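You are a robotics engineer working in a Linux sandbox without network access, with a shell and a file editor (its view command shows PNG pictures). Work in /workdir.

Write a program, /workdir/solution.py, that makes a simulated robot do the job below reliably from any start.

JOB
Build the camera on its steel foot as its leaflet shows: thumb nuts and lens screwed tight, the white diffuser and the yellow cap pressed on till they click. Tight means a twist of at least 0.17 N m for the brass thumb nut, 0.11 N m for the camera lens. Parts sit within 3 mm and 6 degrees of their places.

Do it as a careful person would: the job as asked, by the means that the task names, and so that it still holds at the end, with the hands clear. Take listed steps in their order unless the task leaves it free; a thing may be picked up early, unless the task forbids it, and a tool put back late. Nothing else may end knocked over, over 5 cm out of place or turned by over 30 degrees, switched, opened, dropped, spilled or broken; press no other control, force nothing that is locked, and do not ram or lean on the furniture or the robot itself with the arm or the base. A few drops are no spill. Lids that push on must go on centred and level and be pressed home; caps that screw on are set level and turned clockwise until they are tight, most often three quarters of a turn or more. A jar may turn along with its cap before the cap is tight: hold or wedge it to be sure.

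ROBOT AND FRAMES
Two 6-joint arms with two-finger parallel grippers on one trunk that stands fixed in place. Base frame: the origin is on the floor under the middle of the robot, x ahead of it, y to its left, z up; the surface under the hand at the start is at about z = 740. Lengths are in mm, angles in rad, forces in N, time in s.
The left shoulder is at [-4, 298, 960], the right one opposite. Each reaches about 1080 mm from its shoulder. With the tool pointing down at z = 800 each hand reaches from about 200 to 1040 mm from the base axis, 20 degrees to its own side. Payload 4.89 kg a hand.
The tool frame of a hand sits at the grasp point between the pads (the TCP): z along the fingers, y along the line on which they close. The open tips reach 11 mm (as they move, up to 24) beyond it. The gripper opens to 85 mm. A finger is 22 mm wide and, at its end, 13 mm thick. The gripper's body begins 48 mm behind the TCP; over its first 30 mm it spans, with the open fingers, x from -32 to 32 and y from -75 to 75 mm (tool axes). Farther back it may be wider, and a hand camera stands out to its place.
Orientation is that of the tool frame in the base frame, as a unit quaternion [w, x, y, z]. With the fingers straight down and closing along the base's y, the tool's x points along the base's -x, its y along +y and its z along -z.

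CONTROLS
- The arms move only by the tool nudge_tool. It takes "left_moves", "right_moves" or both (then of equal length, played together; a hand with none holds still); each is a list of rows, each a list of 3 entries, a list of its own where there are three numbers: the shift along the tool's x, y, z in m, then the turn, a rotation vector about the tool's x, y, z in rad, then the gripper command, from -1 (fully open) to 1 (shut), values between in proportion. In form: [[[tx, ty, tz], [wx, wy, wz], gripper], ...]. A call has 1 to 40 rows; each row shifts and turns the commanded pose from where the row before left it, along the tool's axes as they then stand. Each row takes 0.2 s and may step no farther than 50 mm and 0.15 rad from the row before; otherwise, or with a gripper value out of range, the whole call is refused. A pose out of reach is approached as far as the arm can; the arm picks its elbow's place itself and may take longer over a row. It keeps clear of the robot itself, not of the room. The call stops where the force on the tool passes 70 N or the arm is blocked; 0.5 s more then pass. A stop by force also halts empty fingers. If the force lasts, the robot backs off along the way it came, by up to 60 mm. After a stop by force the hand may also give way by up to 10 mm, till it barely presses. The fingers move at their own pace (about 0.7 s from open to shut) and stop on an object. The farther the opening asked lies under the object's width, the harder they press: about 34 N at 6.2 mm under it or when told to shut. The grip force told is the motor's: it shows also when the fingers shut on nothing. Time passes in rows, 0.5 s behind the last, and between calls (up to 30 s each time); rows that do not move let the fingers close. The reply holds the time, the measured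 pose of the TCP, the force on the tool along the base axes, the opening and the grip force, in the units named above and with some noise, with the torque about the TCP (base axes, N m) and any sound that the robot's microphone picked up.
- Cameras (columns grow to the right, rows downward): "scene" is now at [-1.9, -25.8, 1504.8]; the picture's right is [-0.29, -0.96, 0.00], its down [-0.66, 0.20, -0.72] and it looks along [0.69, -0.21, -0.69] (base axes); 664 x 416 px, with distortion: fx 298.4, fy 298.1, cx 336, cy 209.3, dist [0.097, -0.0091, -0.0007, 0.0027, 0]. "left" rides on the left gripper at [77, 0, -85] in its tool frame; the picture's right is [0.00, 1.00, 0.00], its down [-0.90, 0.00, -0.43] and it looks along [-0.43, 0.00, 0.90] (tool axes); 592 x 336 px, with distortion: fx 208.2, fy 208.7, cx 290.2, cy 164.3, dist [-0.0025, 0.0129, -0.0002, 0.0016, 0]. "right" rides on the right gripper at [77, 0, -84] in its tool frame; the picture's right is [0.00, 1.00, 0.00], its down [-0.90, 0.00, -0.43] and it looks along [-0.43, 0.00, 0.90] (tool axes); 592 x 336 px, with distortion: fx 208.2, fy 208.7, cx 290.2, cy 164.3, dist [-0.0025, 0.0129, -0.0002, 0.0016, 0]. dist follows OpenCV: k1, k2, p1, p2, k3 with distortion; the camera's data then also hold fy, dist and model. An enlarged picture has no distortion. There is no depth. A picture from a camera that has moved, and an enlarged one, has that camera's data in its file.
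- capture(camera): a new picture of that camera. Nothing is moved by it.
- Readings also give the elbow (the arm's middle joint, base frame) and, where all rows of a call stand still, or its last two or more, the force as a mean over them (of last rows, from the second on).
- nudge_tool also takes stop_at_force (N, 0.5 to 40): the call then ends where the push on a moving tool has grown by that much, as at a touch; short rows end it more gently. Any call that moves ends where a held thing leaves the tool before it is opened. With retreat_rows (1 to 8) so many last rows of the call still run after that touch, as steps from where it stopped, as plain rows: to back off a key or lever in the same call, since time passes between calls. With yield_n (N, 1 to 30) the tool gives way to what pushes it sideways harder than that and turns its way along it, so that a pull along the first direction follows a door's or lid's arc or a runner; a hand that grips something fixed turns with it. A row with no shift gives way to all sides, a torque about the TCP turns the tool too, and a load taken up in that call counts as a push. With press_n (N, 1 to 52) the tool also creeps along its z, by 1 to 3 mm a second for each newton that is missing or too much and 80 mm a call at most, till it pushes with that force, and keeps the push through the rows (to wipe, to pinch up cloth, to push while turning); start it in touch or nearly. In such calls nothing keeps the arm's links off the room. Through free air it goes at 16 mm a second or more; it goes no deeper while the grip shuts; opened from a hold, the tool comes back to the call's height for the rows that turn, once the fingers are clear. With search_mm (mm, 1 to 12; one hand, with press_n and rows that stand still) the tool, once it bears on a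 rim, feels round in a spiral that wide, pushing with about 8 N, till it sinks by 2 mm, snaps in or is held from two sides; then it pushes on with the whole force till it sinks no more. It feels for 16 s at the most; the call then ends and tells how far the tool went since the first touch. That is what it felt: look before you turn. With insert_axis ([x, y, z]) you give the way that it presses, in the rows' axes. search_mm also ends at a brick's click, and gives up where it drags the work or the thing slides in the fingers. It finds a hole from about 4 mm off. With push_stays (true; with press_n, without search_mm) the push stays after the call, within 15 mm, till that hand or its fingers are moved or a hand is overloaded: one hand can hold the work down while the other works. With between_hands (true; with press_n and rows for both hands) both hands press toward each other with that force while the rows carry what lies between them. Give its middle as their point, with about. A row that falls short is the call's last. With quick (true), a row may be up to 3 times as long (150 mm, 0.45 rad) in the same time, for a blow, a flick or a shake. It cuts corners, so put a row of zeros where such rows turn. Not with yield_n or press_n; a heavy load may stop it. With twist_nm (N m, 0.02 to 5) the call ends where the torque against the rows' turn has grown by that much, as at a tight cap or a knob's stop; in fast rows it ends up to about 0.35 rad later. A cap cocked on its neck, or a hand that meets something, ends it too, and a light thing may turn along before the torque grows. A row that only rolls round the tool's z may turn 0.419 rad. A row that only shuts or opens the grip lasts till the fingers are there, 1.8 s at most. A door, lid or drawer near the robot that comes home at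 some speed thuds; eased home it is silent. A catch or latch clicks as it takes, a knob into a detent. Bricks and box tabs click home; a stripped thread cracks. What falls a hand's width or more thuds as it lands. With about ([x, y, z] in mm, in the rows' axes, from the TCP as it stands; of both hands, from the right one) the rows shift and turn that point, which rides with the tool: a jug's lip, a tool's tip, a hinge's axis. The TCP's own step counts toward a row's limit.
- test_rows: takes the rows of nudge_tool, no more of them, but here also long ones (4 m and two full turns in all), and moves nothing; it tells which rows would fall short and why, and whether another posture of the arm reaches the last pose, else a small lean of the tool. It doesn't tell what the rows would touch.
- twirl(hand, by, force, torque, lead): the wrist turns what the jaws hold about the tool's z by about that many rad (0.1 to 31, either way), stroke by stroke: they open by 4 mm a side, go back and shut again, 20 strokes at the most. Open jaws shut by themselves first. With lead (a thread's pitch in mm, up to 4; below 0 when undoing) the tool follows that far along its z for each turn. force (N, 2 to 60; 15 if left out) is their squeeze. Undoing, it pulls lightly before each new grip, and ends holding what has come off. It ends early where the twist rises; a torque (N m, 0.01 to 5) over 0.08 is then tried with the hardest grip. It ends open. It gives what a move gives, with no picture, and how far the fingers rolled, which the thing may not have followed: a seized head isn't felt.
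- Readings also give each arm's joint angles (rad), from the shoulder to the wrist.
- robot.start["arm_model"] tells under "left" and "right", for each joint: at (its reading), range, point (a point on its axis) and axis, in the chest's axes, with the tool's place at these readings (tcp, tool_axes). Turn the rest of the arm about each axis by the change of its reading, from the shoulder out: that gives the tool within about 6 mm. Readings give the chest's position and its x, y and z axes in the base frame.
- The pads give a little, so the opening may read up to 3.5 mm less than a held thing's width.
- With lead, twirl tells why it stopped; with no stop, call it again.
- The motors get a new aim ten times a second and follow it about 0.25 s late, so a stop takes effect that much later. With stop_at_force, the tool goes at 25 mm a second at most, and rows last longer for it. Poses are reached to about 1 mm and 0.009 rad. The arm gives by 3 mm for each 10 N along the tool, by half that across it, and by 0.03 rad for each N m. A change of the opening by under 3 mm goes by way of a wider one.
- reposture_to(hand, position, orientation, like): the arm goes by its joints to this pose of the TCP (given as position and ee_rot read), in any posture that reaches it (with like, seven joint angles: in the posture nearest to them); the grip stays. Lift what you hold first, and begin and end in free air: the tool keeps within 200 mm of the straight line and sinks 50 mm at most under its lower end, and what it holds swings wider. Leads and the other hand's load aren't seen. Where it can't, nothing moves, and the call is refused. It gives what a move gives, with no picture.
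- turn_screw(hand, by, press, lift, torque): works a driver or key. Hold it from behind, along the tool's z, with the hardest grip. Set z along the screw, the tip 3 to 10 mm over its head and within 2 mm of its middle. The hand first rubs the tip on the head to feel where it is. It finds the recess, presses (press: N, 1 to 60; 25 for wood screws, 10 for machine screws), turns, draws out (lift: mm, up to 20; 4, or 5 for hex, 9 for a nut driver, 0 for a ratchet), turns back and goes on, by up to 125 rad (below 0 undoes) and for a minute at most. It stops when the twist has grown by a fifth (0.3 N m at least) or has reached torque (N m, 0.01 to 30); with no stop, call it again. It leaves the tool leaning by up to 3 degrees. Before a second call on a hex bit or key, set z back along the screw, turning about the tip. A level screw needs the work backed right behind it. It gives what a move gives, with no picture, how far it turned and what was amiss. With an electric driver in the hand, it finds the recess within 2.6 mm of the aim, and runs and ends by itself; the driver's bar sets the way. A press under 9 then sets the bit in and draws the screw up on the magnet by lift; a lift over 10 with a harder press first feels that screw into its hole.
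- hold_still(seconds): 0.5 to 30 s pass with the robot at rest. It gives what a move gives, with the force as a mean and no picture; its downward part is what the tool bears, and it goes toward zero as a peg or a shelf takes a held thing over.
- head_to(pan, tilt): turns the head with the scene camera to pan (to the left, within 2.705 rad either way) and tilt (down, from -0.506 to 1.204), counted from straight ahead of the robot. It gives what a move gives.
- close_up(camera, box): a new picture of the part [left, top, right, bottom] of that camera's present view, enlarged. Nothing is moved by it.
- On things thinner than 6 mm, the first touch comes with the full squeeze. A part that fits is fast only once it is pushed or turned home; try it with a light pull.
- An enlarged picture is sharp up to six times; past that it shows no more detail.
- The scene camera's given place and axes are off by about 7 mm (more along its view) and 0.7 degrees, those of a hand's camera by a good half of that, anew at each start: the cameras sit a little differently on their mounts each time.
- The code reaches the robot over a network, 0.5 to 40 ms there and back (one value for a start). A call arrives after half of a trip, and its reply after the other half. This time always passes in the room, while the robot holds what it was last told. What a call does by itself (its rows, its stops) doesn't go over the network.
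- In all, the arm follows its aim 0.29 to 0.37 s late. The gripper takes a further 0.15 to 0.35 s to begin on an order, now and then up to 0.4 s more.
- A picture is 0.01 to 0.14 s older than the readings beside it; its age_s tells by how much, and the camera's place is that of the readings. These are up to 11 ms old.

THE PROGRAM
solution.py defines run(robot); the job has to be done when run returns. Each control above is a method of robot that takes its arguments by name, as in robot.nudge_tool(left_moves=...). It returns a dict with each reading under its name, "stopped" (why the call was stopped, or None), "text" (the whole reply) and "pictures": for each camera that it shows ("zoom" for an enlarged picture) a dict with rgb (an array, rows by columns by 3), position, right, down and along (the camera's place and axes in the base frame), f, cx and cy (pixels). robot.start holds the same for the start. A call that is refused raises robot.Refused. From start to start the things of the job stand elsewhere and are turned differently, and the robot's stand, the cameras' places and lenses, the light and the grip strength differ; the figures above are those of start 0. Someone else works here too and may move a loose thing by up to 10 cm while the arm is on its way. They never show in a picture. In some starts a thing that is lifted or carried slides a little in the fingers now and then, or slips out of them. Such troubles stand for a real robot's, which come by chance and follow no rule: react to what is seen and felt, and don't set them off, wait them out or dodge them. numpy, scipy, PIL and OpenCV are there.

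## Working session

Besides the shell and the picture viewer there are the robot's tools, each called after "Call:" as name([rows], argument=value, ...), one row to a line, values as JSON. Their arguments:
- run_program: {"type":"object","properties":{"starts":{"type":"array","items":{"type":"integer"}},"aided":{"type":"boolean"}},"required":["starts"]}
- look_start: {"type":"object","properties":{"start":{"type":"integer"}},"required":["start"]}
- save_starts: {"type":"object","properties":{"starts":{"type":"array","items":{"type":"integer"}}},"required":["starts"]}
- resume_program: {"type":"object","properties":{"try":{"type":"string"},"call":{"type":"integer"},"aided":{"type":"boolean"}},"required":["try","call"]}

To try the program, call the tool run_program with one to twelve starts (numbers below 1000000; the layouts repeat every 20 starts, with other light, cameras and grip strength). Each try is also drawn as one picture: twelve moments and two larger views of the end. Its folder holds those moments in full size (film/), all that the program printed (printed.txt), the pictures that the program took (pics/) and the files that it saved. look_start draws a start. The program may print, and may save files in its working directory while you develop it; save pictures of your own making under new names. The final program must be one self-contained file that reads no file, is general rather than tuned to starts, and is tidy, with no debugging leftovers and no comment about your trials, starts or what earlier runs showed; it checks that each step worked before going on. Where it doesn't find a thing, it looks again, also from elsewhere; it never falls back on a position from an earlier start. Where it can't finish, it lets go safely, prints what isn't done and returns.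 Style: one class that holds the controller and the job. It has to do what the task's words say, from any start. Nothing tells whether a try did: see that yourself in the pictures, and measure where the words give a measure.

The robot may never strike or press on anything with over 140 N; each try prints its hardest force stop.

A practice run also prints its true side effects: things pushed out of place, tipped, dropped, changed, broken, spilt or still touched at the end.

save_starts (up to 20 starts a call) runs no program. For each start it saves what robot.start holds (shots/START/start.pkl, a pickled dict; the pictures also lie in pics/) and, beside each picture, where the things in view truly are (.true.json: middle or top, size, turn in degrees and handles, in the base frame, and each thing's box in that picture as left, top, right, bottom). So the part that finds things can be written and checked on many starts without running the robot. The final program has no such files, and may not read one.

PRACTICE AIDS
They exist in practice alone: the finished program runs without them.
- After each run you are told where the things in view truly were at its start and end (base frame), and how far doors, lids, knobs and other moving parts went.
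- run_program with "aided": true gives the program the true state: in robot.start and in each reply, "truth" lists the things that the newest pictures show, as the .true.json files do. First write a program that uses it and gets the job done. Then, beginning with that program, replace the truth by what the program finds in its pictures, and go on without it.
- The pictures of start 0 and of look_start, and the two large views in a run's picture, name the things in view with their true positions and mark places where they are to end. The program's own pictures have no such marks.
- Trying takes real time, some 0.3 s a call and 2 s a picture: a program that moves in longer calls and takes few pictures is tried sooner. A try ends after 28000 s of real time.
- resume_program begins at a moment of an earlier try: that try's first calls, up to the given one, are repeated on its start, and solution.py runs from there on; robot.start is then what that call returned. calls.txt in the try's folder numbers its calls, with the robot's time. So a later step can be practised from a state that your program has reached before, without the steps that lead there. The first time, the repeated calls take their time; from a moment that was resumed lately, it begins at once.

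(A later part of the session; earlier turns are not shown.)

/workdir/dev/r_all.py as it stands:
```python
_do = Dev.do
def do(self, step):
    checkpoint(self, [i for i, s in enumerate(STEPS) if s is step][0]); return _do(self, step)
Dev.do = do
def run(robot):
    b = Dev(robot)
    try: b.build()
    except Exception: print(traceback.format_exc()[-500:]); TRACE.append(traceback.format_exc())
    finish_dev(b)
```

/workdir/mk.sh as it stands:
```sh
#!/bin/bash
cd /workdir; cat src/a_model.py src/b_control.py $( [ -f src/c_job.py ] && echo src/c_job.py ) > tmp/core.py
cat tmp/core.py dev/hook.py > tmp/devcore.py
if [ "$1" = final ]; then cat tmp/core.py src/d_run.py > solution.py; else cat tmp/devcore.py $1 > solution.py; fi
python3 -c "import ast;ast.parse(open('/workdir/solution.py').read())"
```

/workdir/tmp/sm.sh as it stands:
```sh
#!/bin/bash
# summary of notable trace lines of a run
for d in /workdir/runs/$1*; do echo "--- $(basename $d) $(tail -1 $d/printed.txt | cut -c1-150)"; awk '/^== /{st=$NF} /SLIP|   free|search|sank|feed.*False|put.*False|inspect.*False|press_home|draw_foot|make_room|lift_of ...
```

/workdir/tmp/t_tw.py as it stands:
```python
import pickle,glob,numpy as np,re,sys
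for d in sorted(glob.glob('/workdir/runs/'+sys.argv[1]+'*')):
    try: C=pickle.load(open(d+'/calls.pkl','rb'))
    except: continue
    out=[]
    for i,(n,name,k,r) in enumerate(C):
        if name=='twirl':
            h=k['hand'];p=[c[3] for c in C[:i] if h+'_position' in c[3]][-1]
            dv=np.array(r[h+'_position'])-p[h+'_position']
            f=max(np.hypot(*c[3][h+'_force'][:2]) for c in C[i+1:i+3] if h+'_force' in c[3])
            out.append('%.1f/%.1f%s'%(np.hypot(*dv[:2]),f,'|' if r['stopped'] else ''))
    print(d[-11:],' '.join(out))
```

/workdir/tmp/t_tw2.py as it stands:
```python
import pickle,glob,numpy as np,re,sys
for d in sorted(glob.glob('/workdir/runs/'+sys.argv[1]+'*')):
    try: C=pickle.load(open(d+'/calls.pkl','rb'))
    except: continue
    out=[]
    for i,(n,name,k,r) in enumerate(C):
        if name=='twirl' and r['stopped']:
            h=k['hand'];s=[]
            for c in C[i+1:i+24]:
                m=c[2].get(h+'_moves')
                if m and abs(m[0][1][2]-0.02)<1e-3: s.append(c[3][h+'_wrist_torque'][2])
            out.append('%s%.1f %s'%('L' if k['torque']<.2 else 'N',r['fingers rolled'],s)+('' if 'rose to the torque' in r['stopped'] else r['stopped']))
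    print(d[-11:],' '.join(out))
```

View /workdir/runs/020_start103/film.png

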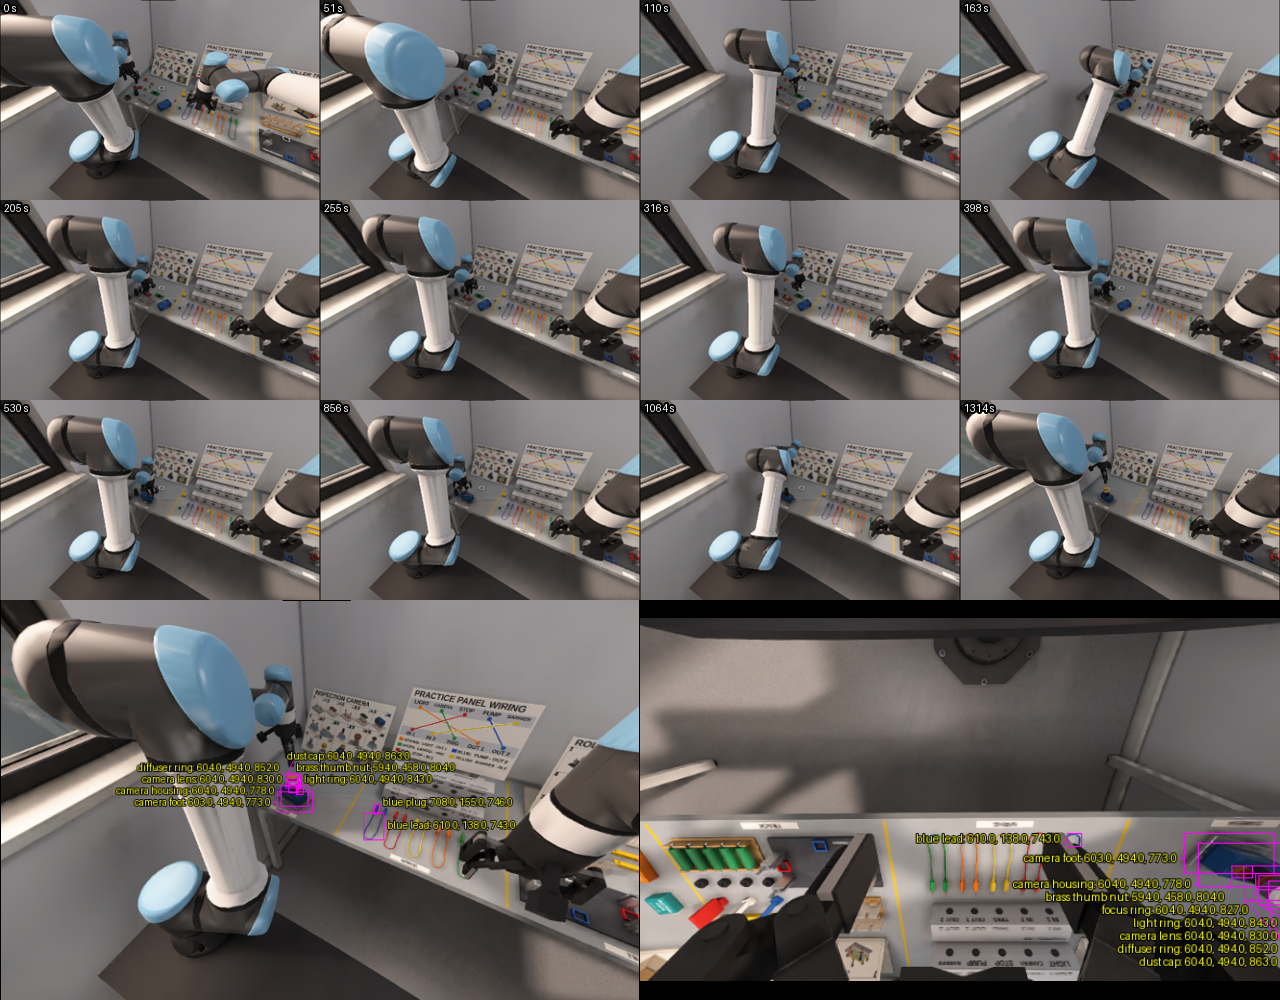

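```bash
cd /workdir; cp solution.py tmp/final_020.py; ./mk.sh dev/r_all.py
```

```text
(no output)
```

Call:
run_program(starts=[101,102,104,105,106,107,108,109,110,111,112,113])

```text
start 101: the program ran to its end; ended at 1073 s after 440 calls; force stops 0; side effects: none; picture: runs/021_start101/film.png
truly, at the start (base frame, mm): camera foot middle [780.0, -156.0, 773.0], turned 137.0 degrees; processor board middle [941.0, -178.0, 748.0], turned -48.0 degrees; brass spacer middle [803.0, -80.0, 749.0], turned -88.0 degrees; brass spacer middle [732.0, -442.0, 749.0], turned -44.0 degrees; sensor board middle [858.0, -241.0, 747.0], turned -131.0 degrees; camera housing middle [724.0, -331.0, 764.0], turned 91.0 degrees; colour filter middle [603.0, -291.0, 747.0], turned 180.0 degrees; focus ring middle [1023.0, -281.0, 746.0], turned -106.0 degrees; light ring middle [676.0, -223.0, 750.0], turned 66.0 degrees; brass thumb nut middle [901.0, -67.0, 747.0], turned 160.0 degrees; brass thumb nut middle [995.0, -87.0, 747.0], turned 22.0 degrees; camera lens middle [916.0, 19.0, 772.0], turned -8.0 degrees; diffuser ring middle [813.0, -429.0, 744.0], turned 96.0 degrees; dust cap middle [928.0, -357.0, 746.0], turned -162.0 degrees; blue plug middle [586.0, -486.0, 746.0], turned -135.0 degrees; red plug middle [554.0, -518.0, 746.0], turned -135.0 degrees
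truly, at the end (base frame, mm): camera foot middle [779.0, -157.0, 773.0], turned 135.0 degrees; processor board middle [778.0, -156.0, 765.0], turned -45.0 degrees; brass spacer middle [753.0, -130.0, 768.0], turned -23.0 degrees; brass spacer middle [804.0, -182.0, 768.0], turned -42.0 degrees; sensor board middle [778.0, -157.0, 784.0], turned -45.0 degrees; camera housing middle [779.0, -157.0, 778.0], turned 135.0 degrees; colour filter middle [779.0, -157.0, 804.0], turned 155.0 degrees; light ring middle [779.0, -157.0, 843.0], turned 62.0 degrees; brass thumb nut middle [752.0, -130.0, 804.0], turned 126.0 degrees; brass thumb nut middle [805.0, -183.0, 804.0], turned -57.0 degrees; camera lens middle [779.0, -157.0, 830.0], turned 2.0 degrees; diffuser ring middle [779.0, -157.0, 852.0], turned 91.0 degrees; dust cap middle [779.0, -157.0, 863.0], turned -167.0 degrees; blue plug middle [610.0, -461.0, 746.0], turned -135.0 degrees; blue lead middle [529.0, -404.0, 743.0]; camera leaflet middle [1060.0, -463.0, 873.0], turned -137.0 degrees
The camera is built.

start 102: the program ran to its end; ended at 1105 s after 443 calls; force stops 0; side effects: none; picture: runs/021_start102/film.png
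truly, at the start (base frame, mm): camera foot middle [610.0, 406.0, 773.0], turned 123.0 degrees; processor board middle [649.0, 708.0, 748.0], turned 162.0 degrees; brass spacer middle [600.0, 273.0, 749.0], turned -55.0 degrees; sensor board middle [812.0, 644.0, 747.0], turned -89.0 degrees; camera housing middle [768.0, 297.0, 764.0], turned 88.0 degrees; colour filter middle [637.0, 242.0, 747.0], turned -157.0 degrees; focus ring middle [540.0, 600.0, 746.0], turned 146.0 degrees; light ring middle [814.0, 502.0, 750.0], turned -60.0 degrees; brass thumb nut middle [647.0, 563.0, 747.0], turned -147.0 degrees; brass thumb nut middle [727.0, 400.0, 747.0], turned -159.0 degrees; camera lens middle [610.0, 633.0, 772.0], turned 96.0 degrees; diffuser ring middle [834.0, 405.0, 744.0], turned 61.0 degrees; dust cap middle [710.0, 584.0, 746.0], turned 150.0 degrees; red lead middle [609.0, 58.0, 743.0]; yellow lead middle [610.0, -22.0, 743.0]; blue lead middle [610.0, 138.0, 743.0]
truly, at the end (base frame, mm): camera foot middle [610.0, 407.0, 773.0], turned 123.0 degrees; processor board middle [610.0, 407.0, 765.0], turned 122.0 degrees; brass spacer middle [591.0, 438.0, 768.0], turned -23.0 degrees; sensor board middle [611.0, 407.0, 784.0], turned -57.0 degrees; camera housing middle [610.0, 407.0, 778.0], turned 123.0 degrees; colour filter middle [610.0, 407.0, 804.0], turned -153.0 degrees; focus ring middle [610.0, 407.0, 827.0], turned 129.0 degrees; light ring middle [611.0, 407.0, 843.0], turned -57.0 degrees; brass thumb nut middle [630.0, 376.0, 804.0], turned -154.0 degrees; brass thumb nut middle [590.0, 438.0, 804.0], turned 173.0 degrees; camera lens middle [610.0, 407.0, 830.0], turned 105.0 degrees; diffuser ring middle [611.0, 407.0, 852.0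], turned 63.0 degrees; dust cap middle [610.0, 407.0, 863.0], turned 153.0 degrees; blue plug middle [708.0, 155.0, 746.0], turned -90.0 degrees; blue lead middle [610.0, 138.0, 743.0]; blue plug middle [708.0, 121.0, 746.0], turned -90.0 degrees
The camera is built.

start 104: the program ran to its end; ended at 1287 s after 546 calls; force stops 0; side effects: none; picture: runs/021_start104/film.png
truly, at the start (base frame, mm): camera foot middle [604.0, 429.0, 773.0], turned -153.0 degrees; processor board middle [849.0, 620.0, 748.0], turned 122.0 degrees; brass spacer middle [890.0, 354.0, 749.0], turned -57.0 degrees; brass spacer middle [733.0, 216.0, 749.0], turned 100.0 degrees; sensor board middle [761.0, 454.0, 747.0], turned -84.0 degrees; camera housing middle [747.0, 316.0, 764.0], turned -94.0 degrees; colour filter middle [863.0, 208.0, 747.0], turned 28.0 degrees; focus ring middle [674.0, 552.0, 746.0], turned -175.0 degrees; light ring middle [760.0, 564.0, 750.0], turned -87.0 degrees; brass thumb nut middle [600.0, 574.0, 747.0], turned -7.0 degrees; brass thumb nut middle [630.0, 633.0, 747.0], turned -83.0 degrees; camera lens middle [704.0, 636.0, 772.0], turned 155.0 degrees; diffuser ring middle [610.0, 262.0, 744.0], turned -46.0 degrees; dust cap middle [853.0, 446.0, 746.0], turned 91.0 degrees; blue lead middle [610.0, 88.0, 743.0]; red lead middle [609.0, 8.0, 743.0]
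truly, at the end (base frame, mm): camera foot middle [603.0, 428.0, 773.0], turned -155.0 degrees; processor board middle [602.0, 428.0, 765.0], turned -155.0 degrees; brass spacer middle [569.0, 413.0, 768.0], turned -49.0 degrees; brass spacer middle [636.0, 444.0, 768.0], turned 92.0 degrees; sensor board middle [602.0, 429.0, 784.0], turned -155.0 degrees; camera housing middle [602.0, 428.0, 778.0], turned -155.0 degrees; colour filter middle [602.0, 427.0, 804.0], turned 22.0 degrees; focus ring middle [602.0, 427.0, 827.0], turned 119.0 degrees; light ring middle [602.0, 427.0, 843.0], turned -83.0 degrees; brass thumb nut middle [569.0, 413.0, 804.0], turned -16.0 degrees; brass thumb nut middle [636.0, 444.0, 804.0], turned -135.0 degrees; camera lens middle [602.0, 428.0, 830.0], turned 156.0 degrees; diffuser ring middle [602.0, 427.0, 852.0], turned -43.0 degrees; dust cap middle [602.0, 428.0, 863.0], turned 85.0 degrees; blue plug middle [708.0, 105.0, 746.0], turned -90.0 degrees; blue lead middle [610.0, 88.0, 743.0]
The camera is built.

start 105: the program ran to its end; ended at 1288 s after 534 calls; force stops 0; side effects: none; picture: runs/021_start105/film.png
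truly, at the start (base frame, mm): camera foot middle [807.0, -157.0, 773.0], turned -131.0 degrees; processor board middle [1001.0, -112.0, 748.0], turned 87.0 degrees; brass spacer middle [714.0, -216.0, 749.0], turned -159.0 degrees; brass spacer middle [639.0, -277.0, 749.0], turned 93.0 degrees; sensor board middle [749.0, -418.0, 747.0], turned 93.0 degrees; camera housing middle [611.0, -372.0, 764.0], turned -51.0 degrees; colour filter middle [871.0, -431.0, 747.0], turned -44.0 degrees; focus ring middle [1083.0, -174.0, 746.0], turned 136.0 degrees; light ring middle [922.0, -229.0, 750.0], turned -46.0 degrees; brass thumb nut middle [973.0, -293.0, 747.0], turned 162.0 degrees; brass thumb nut middle [661.0, -171.0, 747.0], turned -42.0 degrees; camera lens middle [740.0, -84.0, 772.0], turned -104.0 degrees; diffuser ring middle [883.0, -326.0, 744.0], turned -21.0 degrees; dust cap middle [736.0, -301.0, 746.0], turned 62.0 degrees; blue plug middle [586.0, -486.0, 746.0], turned -135.0 degrees; red plug middle [554.0, -518.0, 746.0], turned -135.0 degrees
truly, at the end (base frame, mm): camera foot middle [805.0, -154.0, 773.0], turned -131.0 degrees; processor board middle [805.0, -154.0, 765.0], turned 49.0 degrees; brass spacer middle [829.0, -126.0, 768.0], turned -154.0 degrees; brass spacer middle [781.0, -182.0, 768.0], turned 92.0 degrees; sensor board middle [805.0, -154.0, 784.0], turned 49.0 degrees; camera housing middle [806.0, -154.0, 778.0], turned -131.0 degrees; colour filter middle [806.0, -154.0, 804.0], turned -15.0 degrees; focus ring middle [806.0, -154.0, 827.0], turned 45.0 degrees; light ring middle [805.0, -154.0, 843.0], turned -46.0 degrees; brass thumb nut middle [781.0, -182.0, 804.0], turned 143.0 degrees; brass thumb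 nut middle [829.0, -126.0, 804.0], turned -69.0 degrees; camera lens middle [806.0, -154.0, 830.0], turned -119.0 degrees; diffuser ring middle [805.0, -154.0, 852.0], turned -22.0 degrees; dust cap middle [806.0, -154.0, 863.0], turned 61.0 degrees; camera leaflet middle [1078.0, -446.0, 873.0], turned -137.0 degrees; blue plug middle [611.0, -461.0, 746.0], turned -135.0 degrees
The camera is built.

start 106: the program ran to its end; ended at 1067 s after 449 calls; force stops 0; side effects: none; picture: runs/021_start106/film.png
truly, at the start (base frame, mm): camera foot middle [574.0, 502.0, 773.0], turned -94.0 degrees; processor board middle [645.0, 687.0, 748.0], turned 178.0 degrees; brass spacer middle [555.0, 268.0, 749.0], turned -102.0 degrees; brass spacer middle [587.0, 335.0, 749.0], turned -125.0 degrees; sensor board middle [810.0, 659.0, 747.0], turned -59.0 degrees; camera housing middle [688.0, 407.0, 764.0], turned -92.0 degrees; colour filter middle [705.0, 228.0, 747.0], turned -174.0 degrees; focus ring middle [548.0, 641.0, 746.0], turned -70.0 degrees; light ring middle [710.0, 590.0, 750.0], turned -57.0 degrees; brass thumb nut middle [584.0, 385.0, 747.0], turned 65.0 degrees; brass thumb nut middle [508.0, 358.0, 747.0], turned -83.0 degrees; camera lens middle [825.0, 573.0, 772.0], turned -178.0 degrees; diffuser ring middle [789.0, 397.0, 744.0], turned 0.0 degrees; dust cap middle [503.0, 260.0, 746.0], turned 39.0 degrees; red lead middle [559.0, 58.0, 743.0]; blue lead middle [560.0, 138.0, 743.0]
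truly, at the end (base frame, mm): camera foot middle [573.0, 502.0, 773.0], turned -93.0 degrees; processor board middle [573.0, 502.0, 765.0], turned -93.0 degrees; brass spacer middle [575.0, 539.0, 768.0], turned -93.0 degrees; sensor board middle [573.0, 501.0, 784.0], turned -93.0 degrees; camera housing middle [574.0, 502.0, 778.0], turned -93.0 degrees; focus ring middle [573.0, 502.0, 827.0], turned -74.0 degrees; light ring middle [573.0, 502.0, 843.0], turned -62.0 degrees; brass thumb nut middle [571.0, 465.0, 804.0], turned 34.0 degrees; brass thumb nut middle [575.0, 539.0, 804.0], turned -113.0 degrees; camera lens middle [574.0, 502.0, 830.0], turned -178.0 degrees; diffuser ring middle [573.0, 502.0, 852.0], turned -2.0 degrees; dust cap middle [574.0, 502.0, 863.0], turned 36.0 degrees; camera leaflet middle [972.0, 485.0, 873.0], turned -90.0 degrees; blue plug middle [658.0, 155.0, 746.0], turned -90.0 degrees; blue lead middle [560.0, 138.0, 743.0]; yellow lead middle [560.0, -22.0, 743.0]
The camera is built.

start 107: the program ran to its end; ended at 1124 s after 459 calls; force stops 0; side effects: none; picture: runs/021_start107/film.png
truly, at the start (base frame, mm): camera foot middle [750.0, -237.0, 773.0], turned 43.0 degrees; processor board middle [967.0, -281.0, 748.0], turned 20.0 degrees; brass spacer middle [721.0, -434.0, 749.0], turned 37.0 degrees; brass spacer middle [853.0, -292.0, 749.0], turned 78.0 degrees; sensor board middle [939.0, -187.0, 747.0], turned -137.0 degrees; camera housing middle [851.0, -412.0, 764.0], turned -27.0 degrees; colour filter middle [804.0, -74.0, 747.0], turned -179.0 degrees; focus ring middle [906.0, -10.0, 746.0], turned 53.0 degrees; light ring middle [681.0, -376.0, 750.0], turned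 -70.0 degrees; brass thumb nut middle [1072.0, -197.0, 747.0], turned -60.0 degrees; brass thumb nut middle [857.0, -146.0, 747.0], turned -41.0 degrees; camera lens middle [743.0, -105.0, 772.0], turned 159.0 degrees; diffuser ring middle [659.0, -167.0, 744.0], turned -175.0 degrees; dust cap middle [925.0, -110.0, 746.0], turned 124.0 degrees; blue plug middle [610.0, -461.0, 746.0], turned -135.0 degrees; blue lead middle [529.0, -404.0, 743.0]
truly, at the end (base frame, mm): camera foot middle [750.0, -237.0, 773.0], turned 43.0 degrees; brass spacer middle [777.0, -211.0, 768.0], turned 41.0 degrees; brass spacer middle [723.0, -262.0, 768.0], turned 67.0 degrees; camera housing middle [750.0, -236.0, 778.0], turned 44.0 degrees; focus ring middle [750.0, -237.0, 827.0], turned 46.0 degrees; light ring middle [750.0, -236.0, 843.0], turned -67.0 degrees; brass thumb nut middle [777.0, -211.0, 804.0], turned -49.0 degrees; brass thumb nut middle [723.0, -262.0, 804.0], turned -67.0 degrees; camera lens middle [750.0, -236.0, 830.0], turned 164.0 degrees; diffuser ring middle [750.0, -236.0, 852.0], turned -171.0 degrees; dust cap middle [750.0, -236.0, 863.0], turned 127.0 degrees; blue plug middle [610.0, -461.0, 746.0], turned -135.0 degrees; blue lead middle [529.0, -404.0, 743.0]; blue plug middle [586.0, -486.0, 746.0], turned -135.0 degrees; camera leaflet middle [1069.0, -455.0, 873.0], turned -134.0 degrees; red plug middle [554.0, -518.0, 746.0], turned -135.0 degrees
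The camera is built.

start 108: the program ran to its end; ended at 1093 s after 439 calls; force stops 0; side effects: none; picture: runs/021_start108/film.png
truly, at the start (base frame, mm): camera foot middle [724.0, -213.0, 773.0], turned -158.0 degrees; processor board middle [915.0, -327.0, 748.0], turned 56.0 degrees; brass spacer middle [807.0, -145.0, 749.0], turned -124.0 degrees; brass spacer middle [644.0, -338.0, 749.0], turned 5.0 degrees; sensor board middle [819.0, -64.0, 747.0], turned -75.0 degrees; camera housing middle [723.0, -453.0, 764.0], turned -133.0 degrees; colour filter middle [715.0, -368.0, 747.0], turned 166.0 degrees; focus ring middle [975.0, -133.0, 746.0], turned 173.0 degrees; light ring middle [894.0, -227.0, 750.0], turned -47.0 degrees; brass thumb nut middle [902.0, -103.0, 747.0], turned -114.0 degrees; brass thumb nut middle [861.0, -157.0, 747.0], turned 154.0 degrees; camera lens middle [1028.0, -200.0, 772.0], turned 31.0 degrees; diffuser ring middle [779.0, -526.0, 744.0], turned -152.0 degrees; dust cap middle [572.0, -335.0, 746.0], turned -90.0 degrees; blue plug middle [575.0, -497.0, 746.0], turned -135.0 degrees; blue plug middle [550.0, -522.0, 746.0], turned -135.0 degrees
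truly, at the end (base frame, mm): camera foot middle [723.0, -212.0, 773.0], turned -157.0 degrees; processor board middle [723.0, -212.0, 765.0], turned 23.0 degrees; brass spacer middle [690.0, -227.0, 768.0], turned -113.0 degrees; brass spacer middle [757.0, -198.0, 768.0], turned 9.0 degrees; sensor board middle [723.0, -212.0, 784.0], turned -158.0 degrees; camera housing middle [723.0, -212.0, 778.0], turned -157.0 degrees; colour filter middle [723.0, -211.0, 804.0], turned 180.0 degrees; focus ring middle [723.0, -212.0, 827.0], turned -156.0 degrees; light ring middle [723.0, -211.0, 843.0], turned -43.0 degrees; brass thumb nut middle [689.0, -226.0, 804.0], turned -137.0 degrees; brass thumb nut middle [757.0, -198.0, 804.0], turned 143.0 degrees; camera lens middle [723.0, -212.0, 830.0], turned 43.0 degrees; diffuser ring middle [723.0, -211.0, 852.0], turned -149.0 degrees; dust cap middle [723.0, -212.0, 863.0], turned -77.0 degrees; blue plug middle [575.0, -497.0, 746.0], turned -135.0 degrees; blue lead middle [493.0, -439.0, 743.0]
The camera is built.

start 109: the program ran to its end; ended at 1208 s after 501 calls; force stops 0; side effects: none; picture: runs/021_start109/film.png
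truly, at the start (base frame, mm): camera foot middle [568.0, 351.0, 773.0], turned 163.0 degrees; processor board middle [545.0, 562.0, 748.0], turned 109.0 degrees; brass spacer middle [723.0, 216.0, 749.0], turned -29.0 degrees; brass spacer middle [743.0, 361.0, 749.0], turned 125.0 degrees; sensor board middle [622.0, 515.0, 747.0], turned -89.0 degrees; camera housing middle [540.0, 138.0, 764.0], turned 13.0 degrees; colour filter middle [830.0, 264.0, 747.0], turned 39.0 degrees; focus ring middle [829.0, 554.0, 746.0], turned 150.0 degrees; light ring middle [702.0, 157.0, 750.0], turned 85.0 degrees; brass thumb nut middle [564.0, 479.0, 747.0], turned 114.0 degrees; brass thumb nut middle [827.0, 485.0, 747.0], turned -19.0 degrees; camera lens middle [764.0, 543.0, 772.0], turned -179.0 degrees; diffuser ring middle [799.0, 408.0, 744.0], turned -176.0 degrees; dust cap middle [782.0, 166.0, 746.0], turned -35.0 degrees; blue lead middle [560.0, 38.0, 743.0]; red lead middle [559.0, -42.0, 743.0]
truly, at the end (base frame, mm): camera foot middle [567.0, 351.0, 773.0], turned 164.0 degrees; processor board middle [568.0, 351.0, 765.0], turned 164.0 degrees; brass spacer middle [532.0, 361.0, 768.0], turned 104.0 degrees; sensor board middle [567.0, 351.0, 784.0], turned -16.0 degrees; camera housing middle [567.0, 350.0, 778.0], turned -16.0 degrees; colour filter middle [567.0, 350.0, 804.0], turned 44.0 degrees; focus ring middle [567.0, 350.0, 827.0], turned 164.0 degrees; light ring middle [567.0, 350.0, 843.0], turned 89.0 degrees; brass thumb nut middle [602.0, 341.0, 804.0], turned 92.0 degrees; brass thumb nut middle [531.0, 361.0, 804.0], turned -53.0 degrees; camera lens middle [567.0, 350.0, 830.0], turned -171.0 degrees; diffuser ring middle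 [567.0, 350.0, 852.0], turned -172.0 degrees; dust cap middle [567.0, 350.0, 863.0], turned -32.0 degrees; blue plug middle [658.0, 55.0, 746.0], turned -90.0 degrees; blue lead middle [560.0, 38.0, 743.0]; blue plug middle [658.0, 21.0, 746.0], turned -90.0 degrees
The spacer slipped out of the fingers.
The sensor board slipped out of the fingers.
The camera is built.

start 110: the program ran to its end; ended at 1183 s after 477 calls; force stops 0; side effects: none; picture: runs/021_start110/film.png
truly, at the start (base frame, mm): camera foot middle [754.0, -157.0, 773.0], turned 118.0 degrees; processor board middle [961.0, -149.0, 748.0], turned -138.0 degrees; brass spacer middle [632.0, -296.0, 749.0], turned 161.0 degrees; brass spacer middle [535.0, -379.0, 749.0], turned 154.0 degrees; sensor board middle [749.0, -374.0, 747.0], turned -49.0 degrees; camera housing middle [729.0, -518.0, 764.0], turned 107.0 degrees; colour filter middle [863.0, -399.0, 747.0], turned 102.0 degrees; focus ring middle [867.0, 3.0, 746.0], turned 118.0 degrees; light ring middle [1025.0, -246.0, 750.0], turned -174.0 degrees; brass thumb nut middle [968.0, -337.0, 747.0], turned 115.0 degrees; brass thumb nut middle [600.0, -262.0, 747.0], turned 146.0 degrees; camera lens middle [862.0, -106.0, 772.0], turned -31.0 degrees; diffuser ring middle [907.0, -278.0, 744.0], turned 46.0 degrees; dust cap middle [800.0, -309.0, 746.0], turned -157.0 degrees; blue lead middle [493.0, -439.0, 743.0]; blue plug middle [575.0, -497.0, 746.0], turned -135.0 degrees
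truly, at the end (base frame, mm): camera foot middle [754.0, -156.0, 773.0], turned 117.0 degrees; processor board middle [754.0, -157.0, 765.0], turned -63.0 degrees; brass spacer middle [771.0, -189.0, 768.0], turned 157.0 degrees; brass spacer middle [738.0, -123.0, 768.0], turned 141.0 degrees; sensor board middle [754.0, -156.0, 784.0], turned -63.0 degrees; camera housing middle [755.0, -157.0, 778.0], turned 117.0 degrees; colour filter middle [755.0, -156.0, 804.0], turned 160.0 degrees; focus ring middle [754.0, -156.0, 827.0], turned 164.0 degrees; light ring middle [755.0, -156.0, 843.0], turned -177.0 degrees; brass thumb nut middle [737.0, -123.0, 804.0], turned -36.0 degrees; brass thumb nut middle [771.0, -190.0, 804.0], turned 124.0 degrees; camera lens middle [755.0, -157.0, 830.0], turned -28.0 degrees; diffuser ring middle [755.0, -156.0, 852.0], turned 41.0 degrees; dust cap middle [755.0, -157.0, 863.0], turned -160.0 degrees; blue plug middle [575.0, -497.0, 746.0], turned -135.0 degrees; camera leaflet middle [1030.0, -486.0, 873.0], turned -135.0 degrees
The diffuser slipped out of the fingers.
The diffuser slipped out of the fingers.
The camera is built.

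start 111: the program ran to its end; ended at 1132 s after 455 calls; force stops 0; side effects: none; picture: runs/021_start111/film.png
truly, at the start (base frame, mm): camera foot middle [561.0, 579.0, 773.0], turned 92.0 degrees; processor board middle [720.0, 541.0, 748.0], turned -12.0 degrees; brass spacer middle [582.0, 290.0, 749.0], turned 87.0 degrees; sensor board middle [690.0, 167.0, 747.0], turned -157.0 degrees; camera housing middle [703.0, 348.0, 764.0], turned 59.0 degrees; colour filter middle [683.0, 256.0, 747.0], turned 67.0 degrees; focus ring middle [590.0, 400.0, 746.0], turned -166.0 degrees; light ring middle [838.0, 573.0, 750.0], turned -81.0 degrees; brass thumb nut middle [788.0, 370.0, 747.0], turned 7.0 degrees; brass thumb nut middle [743.0, 639.0, 747.0], turned -56.0 degrees; camera lens middle [699.0, 463.0, 772.0], turned 44.0 degrees; diffuser ring middle [867.0, 432.0, 744.0], turned 31.0 degrees; dust cap middle [875.0, 284.0, 746.0], turned 1.0 degrees; red lead middle [609.0, 8.0, 743.0]; blue lead middle [610.0, 88.0, 743.0]; yellow lead middle [610.0, -72.0, 743.0]
truly, at the end (base frame, mm): camera foot middle [600.0, 461.0, 773.0], turned 107.0 degrees; processor board middle [601.0, 461.0, 765.0], turned -73.0 degrees; brass spacer middle [589.0, 497.0, 768.0], turned 75.0 degrees; sensor board middle [600.0, 462.0, 784.0], turned -73.0 degrees; camera housing middle [600.0, 461.0, 778.0], turned 107.0 degrees; focus ring middle [600.0, 462.0, 827.0], turned 160.0 degrees; light ring middle [600.0, 462.0, 843.0], turned -84.0 degrees; brass thumb nut middle [611.0, 426.0, 804.0], turned -22.0 degrees; brass thumb nut middle [589.0, 497.0, 804.0], turned -74.0 degrees; camera lens middle [600.0, 462.0, 830.0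], turned 47.0 degrees; diffuser ring middle [600.0, 462.0, 852.0], turned 28.0 degrees; dust cap middle [600.0, 462.0, 863.0], turned -2.0 degrees; blue plug middle [708.0, 105.0, 746.0], turned -90.0 degrees; blue lead middle [610.0, 88.0, 743.0]; camera leaflet middle [1028.0, 425.0, 873.0], turned -88.0 degrees
The camera is built.

start 112: the program ran to its end; ended at 1032 s after 392 calls; force stops 0; side effects: none; picture: runs/021_start112/film.png
truly, at the start (base frame, mm): camera foot middle [745.0, -271.0, 773.0], turned -135.0 degrees; processor board middle [985.0, -196.0, 748.0], turned -53.0 degrees; brass spacer middle [691.0, -208.0, 749.0], turned 105.0 degrees; brass spacer middle [735.0, -378.0, 749.0], turned 59.0 degrees; sensor board middle [821.0, -328.0, 747.0], turned -129.0 degrees; camera housing middle [637.0, -412.0, 764.0], turned -126.0 degrees; colour filter middle [959.0, -340.0, 747.0], turned 57.0 degrees; focus ring middle [770.0, -493.0, 746.0], turned 160.0 degrees; light ring middle [902.0, -410.0, 750.0], turned 94.0 degrees; brass thumb nut middle [895.0, -120.0, 747.0], turned -38.0 degrees; brass thumb nut middle [571.0, -336.0, 747.0], turned 168.0 degrees; camera lens middle [851.0, -181.0, 772.0], turned 35.0 degrees; diffuser ring middle [903.0, -243.0, 744.0], turned 42.0 degrees; dust cap middle [495.0, -422.0, 746.0], turned 159.0 degrees; blue lead middle [493.0, -510.0, 743.0]; red lead middle [436.0, -566.0, 743.0]
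truly, at the end (base frame, mm): camera foot middle [744.0, -271.0, 773.0], turned -136.0 degrees; processor board middle [744.0, -270.0, 765.0], turned -137.0 degrees; brass spacer middle [771.0, -245.0, 768.0], turned 84.0 degrees; brass spacer middle [717.0, -296.0, 768.0], turned 62.0 degrees; sensor board middle [744.0, -271.0, 784.0], turned -137.0 degrees; camera housing middle [743.0, -271.0, 778.0], turned -136.0 degrees; focus ring middle [743.0, -271.0, 827.0], turned 164.0 degrees; light ring middle [743.0, -271.0, 843.0], turned 99.0 degrees; brass thumb nut middle [717.0, -296.0, 804.0], turned -83.0 degrees; brass thumb nut middle [771.0, -245.0, 804.0], turned 142.0 degrees; camera lens middle [743.0, -271.0, 830.0], turned 36.0 degrees; diffuser ring middle [743.0, -271.0, 852.0], turned 47.0 degrees; dust cap middle [743.0, -271.0, 863.0], turned 162.0 degrees; blue plug middle [575.0, -567.0, 746.0], turned -135.0 degrees; blue lead middle [493.0, -510.0, 743.0]; camera leaflet middle [1035.0, -557.0, 873.0], turned -135.0 degrees
The camera is built.

start 113: the program ran to its end; ended at 1180 s after 482 calls; force stops 0; side effects: none; picture: runs/021_start113/film.png
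truly, at the start (base frame, mm): camera foot middle [586.0, 392.0, 773.0], turned -87.0 degrees; processor board middle [683.0, 593.0, 748.0], turned 3.0 degrees; brass spacer middle [666.0, 536.0, 749.0], turned -100.0 degrees; brass spacer middle [820.0, 312.0, 749.0], turned 141.0 degrees; sensor board middle [720.0, 339.0, 747.0], turned -59.0 degrees; camera housing middle [723.0, 170.0, 764.0], turned -87.0 degrees; colour filter middle [622.0, 163.0, 747.0], turned -86.0 degrees; focus ring middle [881.0, 564.0, 746.0], turned 177.0 degrees; light ring middle [793.0, 544.0, 750.0], turned -84.0 degrees; brass thumb nut middle [505.0, 512.0, 747.0], turned -35.0 degrees; brass thumb nut middle [719.0, 507.0, 747.0], turned 162.0 degrees; camera lens middle [617.0, 514.0, 772.0], turned -3.0 degrees; diffuser ring middle [840.0, 417.0, 744.0], turned -45.0 degrees; dust cap middle [611.0, 284.0, 746.0], turned 116.0 degrees; blue lead middle [610.0, 39.0, 743.0]; red lead middle [609.0, -42.0, 743.0]
truly, at the end (base frame, mm): camera foot middle [585.0, 392.0, 773.0], turned -93.0 degrees; processor board middle [584.0, 391.0, 765.0], turned -94.0 degrees; brass spacer middle [582.0, 355.0, 768.0], turned -135.0 degrees; sensor board middle [584.0, 392.0, 784.0], turned -93.0 degrees; camera housing middle [584.0, 392.0, 778.0], turned -93.0 degrees; colour filter middle [584.0, 392.0, 804.0], turned -88.0 degrees; focus ring middle [585.0, 392.0, 827.0], turned 73.0 degrees; light ring middle [585.0, 392.0, 843.0], turned -78.0 degrees; brass thumb nut middle [587.0, 429.0, 804.0], turned -76.0 degrees; brass thumb nut middle [582.0, 355.0, 804.0], turned 124.0 degrees; camera lens middle [584.0, 392.0, 830.0], turned 12.0 degrees; diffuser ring middle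 [585.0, 392.0, 852.0], turned -48.0 degrees; dust cap middle [584.0, 392.0, 863.0], turned 112.0 degrees; blue lead middle [610.0, 39.0, 743.0]; blue plug middle [708.0, 56.0, 746.0], turned -90.0 degrees; blue plug middle [708.0, 21.0, 746.0], turned -90.0 degrees
The camera is built.
```

```bash
cd /workdir/tmp; ./sm.sh 021 140 12; for d in ../runs/021*; do echo -n "$(grep -c '^c.* inspect(.*True' $d/trace.txt)/$(grep -c 'twist_holds.*True' $d/trace.txt)/$(grep -c 'HEARD snap\|heard: snap' $d/trace.txt) "; done
```

```text
--- 021_start101 The camera is built.
--- 021_start102 The camera is built.
0: c37 make_room(processor board@<648.6 708.1 740.0>,<function CameraBuilder.take.<locals>.<lambda> at 0x7fc46623fa60>) -> None
2: c107 grip(rec,[600.05 272.76 769.1   -1.05   0.  ]) -> False F[-0.2, -0.2, -0.4] gap 26.1
2:    free [v32,v33,v34] [604.55 256.98 747.19] tilt 5 share 0.15
2:    free [v36,v37,v38] [659.76 296.13 749.24] tilt 1 share 0.88
--- 021_start104 The camera is built.
2: c117 feed(step:spacer) -> False F[0.0, -0.7, 0.0] gap 11.1 held [636.79 444.94  20.82] STOP
2: c118 lift_off() -> None
2: c137 feed(step:spacer) -> False F[-1.2, -0.1, 0.7] gap 11.1 held [636.74 445.2   20.72] STOP
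2: c138 lift_off() -> None
2: c154 feed(step:spacer) -> False F[-0.4, -0.3, 0.6] gap 11.1 held [636.72 445.19  20.72] STOP
2: c155 lift_off() -> None
2: c155 put(step:spacer) -> False
11:    free [v116,v117,v118] [565.64 307.84 745.31] tilt 0 share 0.94
--- 021_start105 The camera is built.
7: c284 nudge_tool ]|stopped in row 3 (right hand): it sank and bears again, or is held from two sides; the commanded pose is now the measur
8: c319 feed(step:lens) -> False F[-2.0, -4.1, 2.0] gap 30.3 held [ 805.39 -156.01   61.63]
8: c323 lift_off() -> None
8: c340 nudge_tool ]|stopped in row 3 (right hand): it sank and bears again, or is held from two sides; the commanded pose is now the measur
8: c340 feed(step:lens) -> False F[-1.4, -0.3, 1.0] gap 30.3 held [ 805.76 -155.71   61.63] STOP stopped in row 3 (right hand): it sank and 
8: c344 lift_off() -> None
8: c371 feed(step:lens) -> False F[1.9, -1.6, 2.0] gap 30.3 held [ 807.14 -153.64   61.63]
8: c374 lift_off() -> None
8: c374 put(step:lens) -> False
--- 021_start106 The camera is built.
5: c202 nudge_tool |stopped in row 3 (left hand): it sank and bears again, or is held from two sides; the commanded pose is now the measured
--- 021_start107 The camera is built.
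--- 021_start108 The camera is built.
8: c297 nudge_tool ]|stopped in row 3 (right hand): it sank and bears again, or is held from two sides; the commanded pose is now the measur
12:    free [v93,v94,v95] [ 616.72 -404.33  747.82] tilt 1 share 0.85
--- 021_start109 The camera is built.
2: c101 SLIP at [628.8, 362.1, 863.7] t196 stopped in row 9 (le
2: c102 put(step:spacer) -> False
2:    free [v30,v31,v32] [661.89 361.92 749.48] tilt 1 share 0.92
2:    free [v33,v34,v35] [661.9 362.1 748.6] tilt 1 share 0.89
3: c151 SLIP at [638.4, 441.0, 784.7] t276 stopped in row 1 (le
3:    free [v44,v45,v46] [628.73 489.52 746.54] tilt 0 share 0.95
3:    free [v47,v48,v49] [628.64 489.65 746.27] tilt 1 share 0.96
--- 021_start110 The camera is built.
11: c398 SLIP at [852.7, -234.4, 877.1] t1052 stopped in row 7 (ri
11: c399 put(step:diffuser) -> False
11:    free [v96,v97,v98] [ 853.33 -233.77  744.21] tilt 1 share 0.97
11: c417 SLIP at [852.4, -234.9, 862.0] t1081 stopped in row 8 (ri
11: c418 put(step:diffuser) -> False
11:    free [v101,v102,v103] [ 852.31 -233.33  744.31] tilt 0 share 0.97
--- 021_start111 The camera is built.
0: c54 draw_foot() -> None
--- 021_start112 The camera is built.
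--- 021_start113 The camera is built.
13/3/4 13/3/4 13/3/5 13/3/5 13/3/5 13/3/4 13/3/4 13/3/4 13/3/4 13/3/4 13/3/4 13/3/4 
```

```bash
cd /workdir/tmp; export OMP_NUM_THREADS=1 OPENBLAS_NUM_THREADS=1; python3 t_tw2.py 021; python3 t_tw.py 021
```

```text
21_start101 N10.2 [0.23, 0.33, 0.34] N10.0 [0.3, 0.26] L4.5 [0.15, 0.2, 0.21]
21_start102 N9.9 [0.26, 0.25] N9.7 [0.29, 0.34] L4.5 [0.18, 0.16]
21_start104 N10.4 [0.19, 0.19, 0.22, 0.27, 0.33] N10.0 [0.1, 0.18, 0.29, 0.38] L4.6 [0.17, 0.2]
21_start105 N10.6 [0.21, 0.36, 0.29] N9.8 [0.2, 0.26, 0.4] L4.6 [0.17, 0.21]
21_start106 N9.6 [0.11, 0.16, 0.26, 0.32] N10.1 [0.12, 0.23, 0.26, 0.25] L4.1 [0.2, 0.17]
21_start107 N10.3 [0.16, 0.3, 0.29] N10.3 [0.17, 0.24, 0.32] L3.8 [0.2, 0.17]
21_start108 N9.8 [0.12, 0.17, 0.26, 0.31] N10.3 [0.16, 0.18, 0.22, 0.3, 0.34] L3.7 [0.21, 0.26]
21_start109 N10.1 [0.26, 0.29] N10.1 [0.33, 0.26] L4.5 [0.21, 0.19]
21_start110 N9.8 [0.3, 0.31] N11.5 [0.26, 0.3] L4.7 [0.2, 0.24]
21_start111 N10.1 [0.12, 0.18, 0.23, 0.29, 0.35] N10.4 [0.11, 0.23, 0.29, 0.3] L4.4 [0.16, 0.18]
21_start112 N9.7 [0.1, 0.17, 0.21, 0.26, 0.31] N9.7 [0.04, 0.16, 0.27, 0.28] L4.4 [0.18, 0.2]
21_start113 N9.8 [0.19, 0.34, 0.3] N9.5 [0.3, 0.38] L4.4 [0.2, 0.19]
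21_start101 1.0/0.7 1.2/0.8 1.2/1.1| 0.5/1.3 0.4/0.8 1.1/1.8| 1.4/1.0 0.6/0.6|
21_start102 0.5/1.2 0.5/0.7 0.7/3.7| 0.9/0.5 0.1/1.5 0.7/0.8| 0.6/0.7 0.2/1.3|
21_start104 1.1/0.6 2.2/0.8 1.7/0.8| 1.4/1.3 2.1/0.8 2.1/0.8| 0.6/0.4 0.5/0.9|
21_start105 0.8/0.5 0.8/1.0 1.0/0.9| 0.4/0.9 1.5/0.8 0.6/1.4| 1.1/1.3 0.9/0.6|
21_start106 1.4/1.1 0.5/0.3 1.1/0.8| 0.2/0.6 1.4/0.4 1.8/0.8| 1.4/1.3 0.8/0.7|
21_start107 0.5/0.6 0.4/0.9 0.7/0.8| 1.0/0.6 1.3/1.2 1.4/0.6| 1.0/0.6 0.4/0.8|
21_start108 1.8/0.5 1.6/1.0 1.2/0.4| 0.8/0.8 1.4/1.0 1.3/0.4| 0.9/0.5 0.6/1.5|
21_start109 0.4/0.6 0.4/0.4 0.7/0.4| 0.8/0.9 1.0/0.7 1.1/1.3| 0.4/0.9 0.7/0.9|
21_start110 0.1/0.2 0.9/0.3 1.0/0.5| 1.2/0.9 1.3/0.7 1.5/0.3| 0.4/1.0 0.4/0.6|
21_start111 1.6/0.6 1.4/1.3 1.7/3.1| 0.3/0.4 0.4/0.6 0.7/2.1| 0.2/1.1 0.2/0.6|
21_start112 0.5/0.5 0.5/1.0 0.2/3.4| 0.6/1.5 0.8/0.4 0.1/0.5| 0.6/0.5 0.3/0.4|
21_start113 0.9/0.6 0.4/0.6 0.9/3.0| 0.6/0.7 1.2/0.8 0.8/3.4| 1.1/0.6 0.1/0.8|
```

```bash
cd /workdir/runs; sec(){ grep -v '^ *File\|^ *[~^]' $1/trace.txt | cut -c1-150 | awk -v k=$2 '/^== /{on=($NF==k)} on'; }; sec 021_start104 2 | sed -n '1,22p;50,80p'; echo; sec 021_start105 8 | sed -n '1,26p;44,80p'
```

```text
== c87 t185 2
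   measure [v29] share 0.98 moved 0.09 0.01 0.00 yaw 0.000
c91 measure(spacer@<733.4 215.7 740.0>,v29) -> True
c97 grip(rec,[733.19 216.47 769.1    0.7    0.  ]) -> True F[-0.3, 0.5, 0.2] gap 11.1 held [732.69 217.09  -0.  ]
c98 carry([664.4  380.88 784.95   0.65   0.  ]) -> True F[-0.2, 0.3, 0.1] gap 11.1 held [662.99 380.84  16.6 ]
c99 carry([637.54 445.42 848.1    0.65   0.  ]) -> True F[-0.1, -0.7, 0.2] gap 11.1 held [637.79 444.94  78.5 ]
c100 check_load() -> True F[-0.1, -0.7, 0.2] gap 11.1 held [637.6  445.21  80.52]
c108 lower(8.50,0.70) -> False F[-0.3, 0.3, 1.2] gap 11.1 held [637.2  445.01  58.52]
c109 lower(35.92,3,6) -> False F[-2.7, -0.1, 1.6] gap 11.1 held [637.03 445.24  22.92]
c110 lower(13.32,0.70,6) -> True F[-0.1, 0.3, 0.8] gap 11.1 held [637.1  445.41  20.82] STOP
c111 check_load() -> True F[-0.1, 0.3, 0.8] gap 11.1 held [636.8  445.22  20.82] STOP
c112 lower(11.22,0.70,8) -> True F[-0.5, -0.1, 0.1] gap 11.1 held [636.8  444.98  20.82] STOP
c113 check_load() -> True F[-0.5, -0.1, 0.1] gap 11.1 held [636.93 444.82  20.82] STOP
c114 lower(11.22,0.70,11) -> True F[0.7, -0.7, 0.7] gap 11.1 held [636.93 444.82  20.82] STOP
c115 check_load() -> True F[0.7, -0.7, 0.7] gap 11.1 held [636.78 445.    20.82] STOP
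c116 lower(11.22,0.70,14) -> True F[0.0, -0.7, 0.0] gap 11.1 held [636.78 445.    20.82] STOP
c117 check_load() -> True F[0.0, -0.7, 0.0] gap 11.1 held [636.79 444.94  20.82] STOP
c117 feed(step:spacer) -> False F[0.0, -0.7, 0.0] gap 11.1 held [636.79 444.94  20.82] STOP
c118 lift_off() -> None
c119 carry([638.04 445.38 846.08   0.65  -0.  ]) -> True F[0.9, 0.1, 0.6] gap 11.1 held [637.51 445.5   79.02]
c120 check_load() -> True F[0.9, 0.1, 0.6] gap 11.1 held [637.78 445.63  79.02]
c128 lower(8.50,0.70) -> False F[0.3, 0.1, 0.1] gap 11.1 held [636.98 445.13  59.22]
c157 lower(26,1.00,3) -> True F[0.0, 0.4, 0.4] gap 11.1 held [648.64 331.15   1.82] STOP
c159 set_aside() -> None
   measure [v49] share 0.97 moved 0.10 0.01 0.00 yaw -0.000
c163 measure(spacer@<648.6 331.1 740.0>,v49) -> True
c167 grip(rec,[649.8  331.83 769.1    0.53   0.  ]) -> True F[1.1, -0.8, 0.0] gap 11.3 held [649.65 332.09   0.  ]
c168 carry([644.92 375.6  784.82   0.47   0.  ]) -> True F[0.5, -0.1, 0.1] gap 11.3 held [645.35 377.59  16.  ]
c169 carry([637.48 445.42 848.     0.47   0.  ]) -> True F[-0.3, 0.4, -1.0] gap 11.3 held [638.31 444.31  78.7 ]
c170 check_load() -> True F[-0.3, 0.4, -1.0] gap 11.3 held [638.48 444.38  78.7 ]
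c178 lower(8.50,0.70) -> False F[-0.6, -0.2, -0.2] gap 11.3 held [637.94 445.99  58.3 ]
c179 lower(35.70,3,6) -> False F[-0.5, -0.5, 0.1] gap 11.3 held [638.04 445.89  22.  ]
c180 lower(12.40,0.70,6) -> True F[0.9, -0.6, 0.8] gap 11.3 held [638.24 445.99  18.9 ] STOP
c180 feed(step:spacer) -> True F[0.9, -0.6, 0.8] gap 11.3 held [638.24 445.99  18.9 ] STOP
c180 put(step:spacer) -> True
   inspect [v53] share 0.98 moved 0.35 0.01 -0.00 yaw 0.000
c184 inspect(spacer@<638.2 446.0 758.9>,step:spacer) -> True

== c289 t829 8
   measure [v78] share 0.80 moved 0.24 0.13 0.00 yaw 0.000
c293 measure(lens@<739.9 -83.7 740.0>,v78) -> True
c297 grip(rec,[740.88 -83.59 805.38   0.35   0.  ]) -> True F[-0.6, 1.3, 0.7] gap 30.3 held [740.73 -84.13   0.  ]
c298 carry([754.49 -98.46 821.44   0.33   0.  ]) -> True F[0.7, 0.7, -0.2] gap 30.3 held [754.2  -98.97  15.9 ]
c299 carry([ 807.3  -156.07  891.7     0.33    0.  ]) -> True F[0.5, 0.1, -0.7] gap 30.3 held [ 805.82 -157.     86.7 ]
c300 check_load() -> True F[0.5, 0.1, -0.7] gap 30.3 held [ 805.71 -156.68   88.53]
c303 lower(9.23,3) -> False F[-0.5, 0.3, -0.6] gap 30.3 held [ 807.81 -155.88   66.43]
c310 lower(8.50,0.70) -> True F[-0.4, 0.6, 0.8] gap 30.3 held [ 807.29 -156.65   64.83] STOP
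c311 check_load() -> True F[-0.4, 0.6, 0.8] gap 30.3 held [ 807.45 -156.55   64.83] STOP
c315 check_load() -> True F[0.6, 0.3, 2.1] gap 30.3 held [ 807.49 -156.57   64.83]
c316 nudge_tool ]
c319 feed(step:lens) -> False F[-2.0, -4.1, 2.0] gap 30.3 held [ 805.39 -156.01   61.63]
c323 lift_off() -> None
c324 carry([ 807.24 -156.5   889.87    0.33    0.  ]) -> True F[0.3, 1.3, -0.7] gap 30.3 held [ 806.86 -155.89   86.33]
c325 check_load() -> True F[0.3, 1.3, -0.7] gap 30.3 held [ 806.84 -156.1    86.33]
c328 lower(9.63,3) -> False F[0.9, 0.3, -1.1] gap 30.3 held [ 807.25 -155.25   66.23]
c334 lower(8.50,0.70) -> True F[0.0, 0.4, 1.9] gap 30.3 held [ 807.24 -155.95   64.83] STOP
c335 check_load() -> True F[0.0, 0.4, 1.9] gap 30.3 held [ 807.35 -155.9    64.83] STOP
c339 check_load() -> True F[0.1, 0.8, 2.5] gap 30.3 held [ 807.32 -156.11   64.83]
c340 nudge_tool ]|stopped in row 3 (right hand): it sank and bears again, or is held from two sides; the commanded pose is now the measured one
c340 feed(step:lens) -> False F[-1.4, -0.3, 1.0] gap 30.3 held [ 805.76 -155.71   61.63] STOP stopped in row 3 (right hand): it sank and bears again, 
c344 lift_off() -> None
c345 carry([ 807.16 -156.3   889.87    0.33   -0.  ]) -> True F[0.2, -0.7, -0.9] gap 30.3 held [ 806.56 -156.81   85.53]
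c346 check_load() -> True F[0.2, -0.7, -0.9] gap 30.3 held [ 806.48 -156.81   85.53]
c349 lower(9.93,3) -> False F[-0.3, -0.4, -0.1] gap 30.3 held [ 807.12 -155.91   66.03]
c401 lower(9.20,0.70,6) -> True F[0.4, -0.3, -0.5] gap 30.1 held [ 805.5  -153.86   59.8 ] STOP
c401 feed(step:lens) -> True F[0.4, -0.3, -0.5] gap 30.1 held [ 805.5  -153.86   59.8 ] STOP
c401 put(step:lens) -> True
c404 twirl ]|fingers rolled: 13.998|strokes: 6
c408 twirl ]|fingers rolled: 4.573|strokes: 4|stopped: the twist at the wrist rose to the torque asked for
c414 twist_holds(0.15) -> True F[-0.2, -0.4, 0.2] gap 29.8 T[-0.02, 0.01, 0.21] held [ 806.   -154.84   57.54]
c414 screw(step:lens) -> True
   inspect [v96] share 0.83 moved -0.03 0.44 0.00 yaw 0.000
c418 inspect(lens@<806.0 -154.8 797.5>,step:lens) -> True
```

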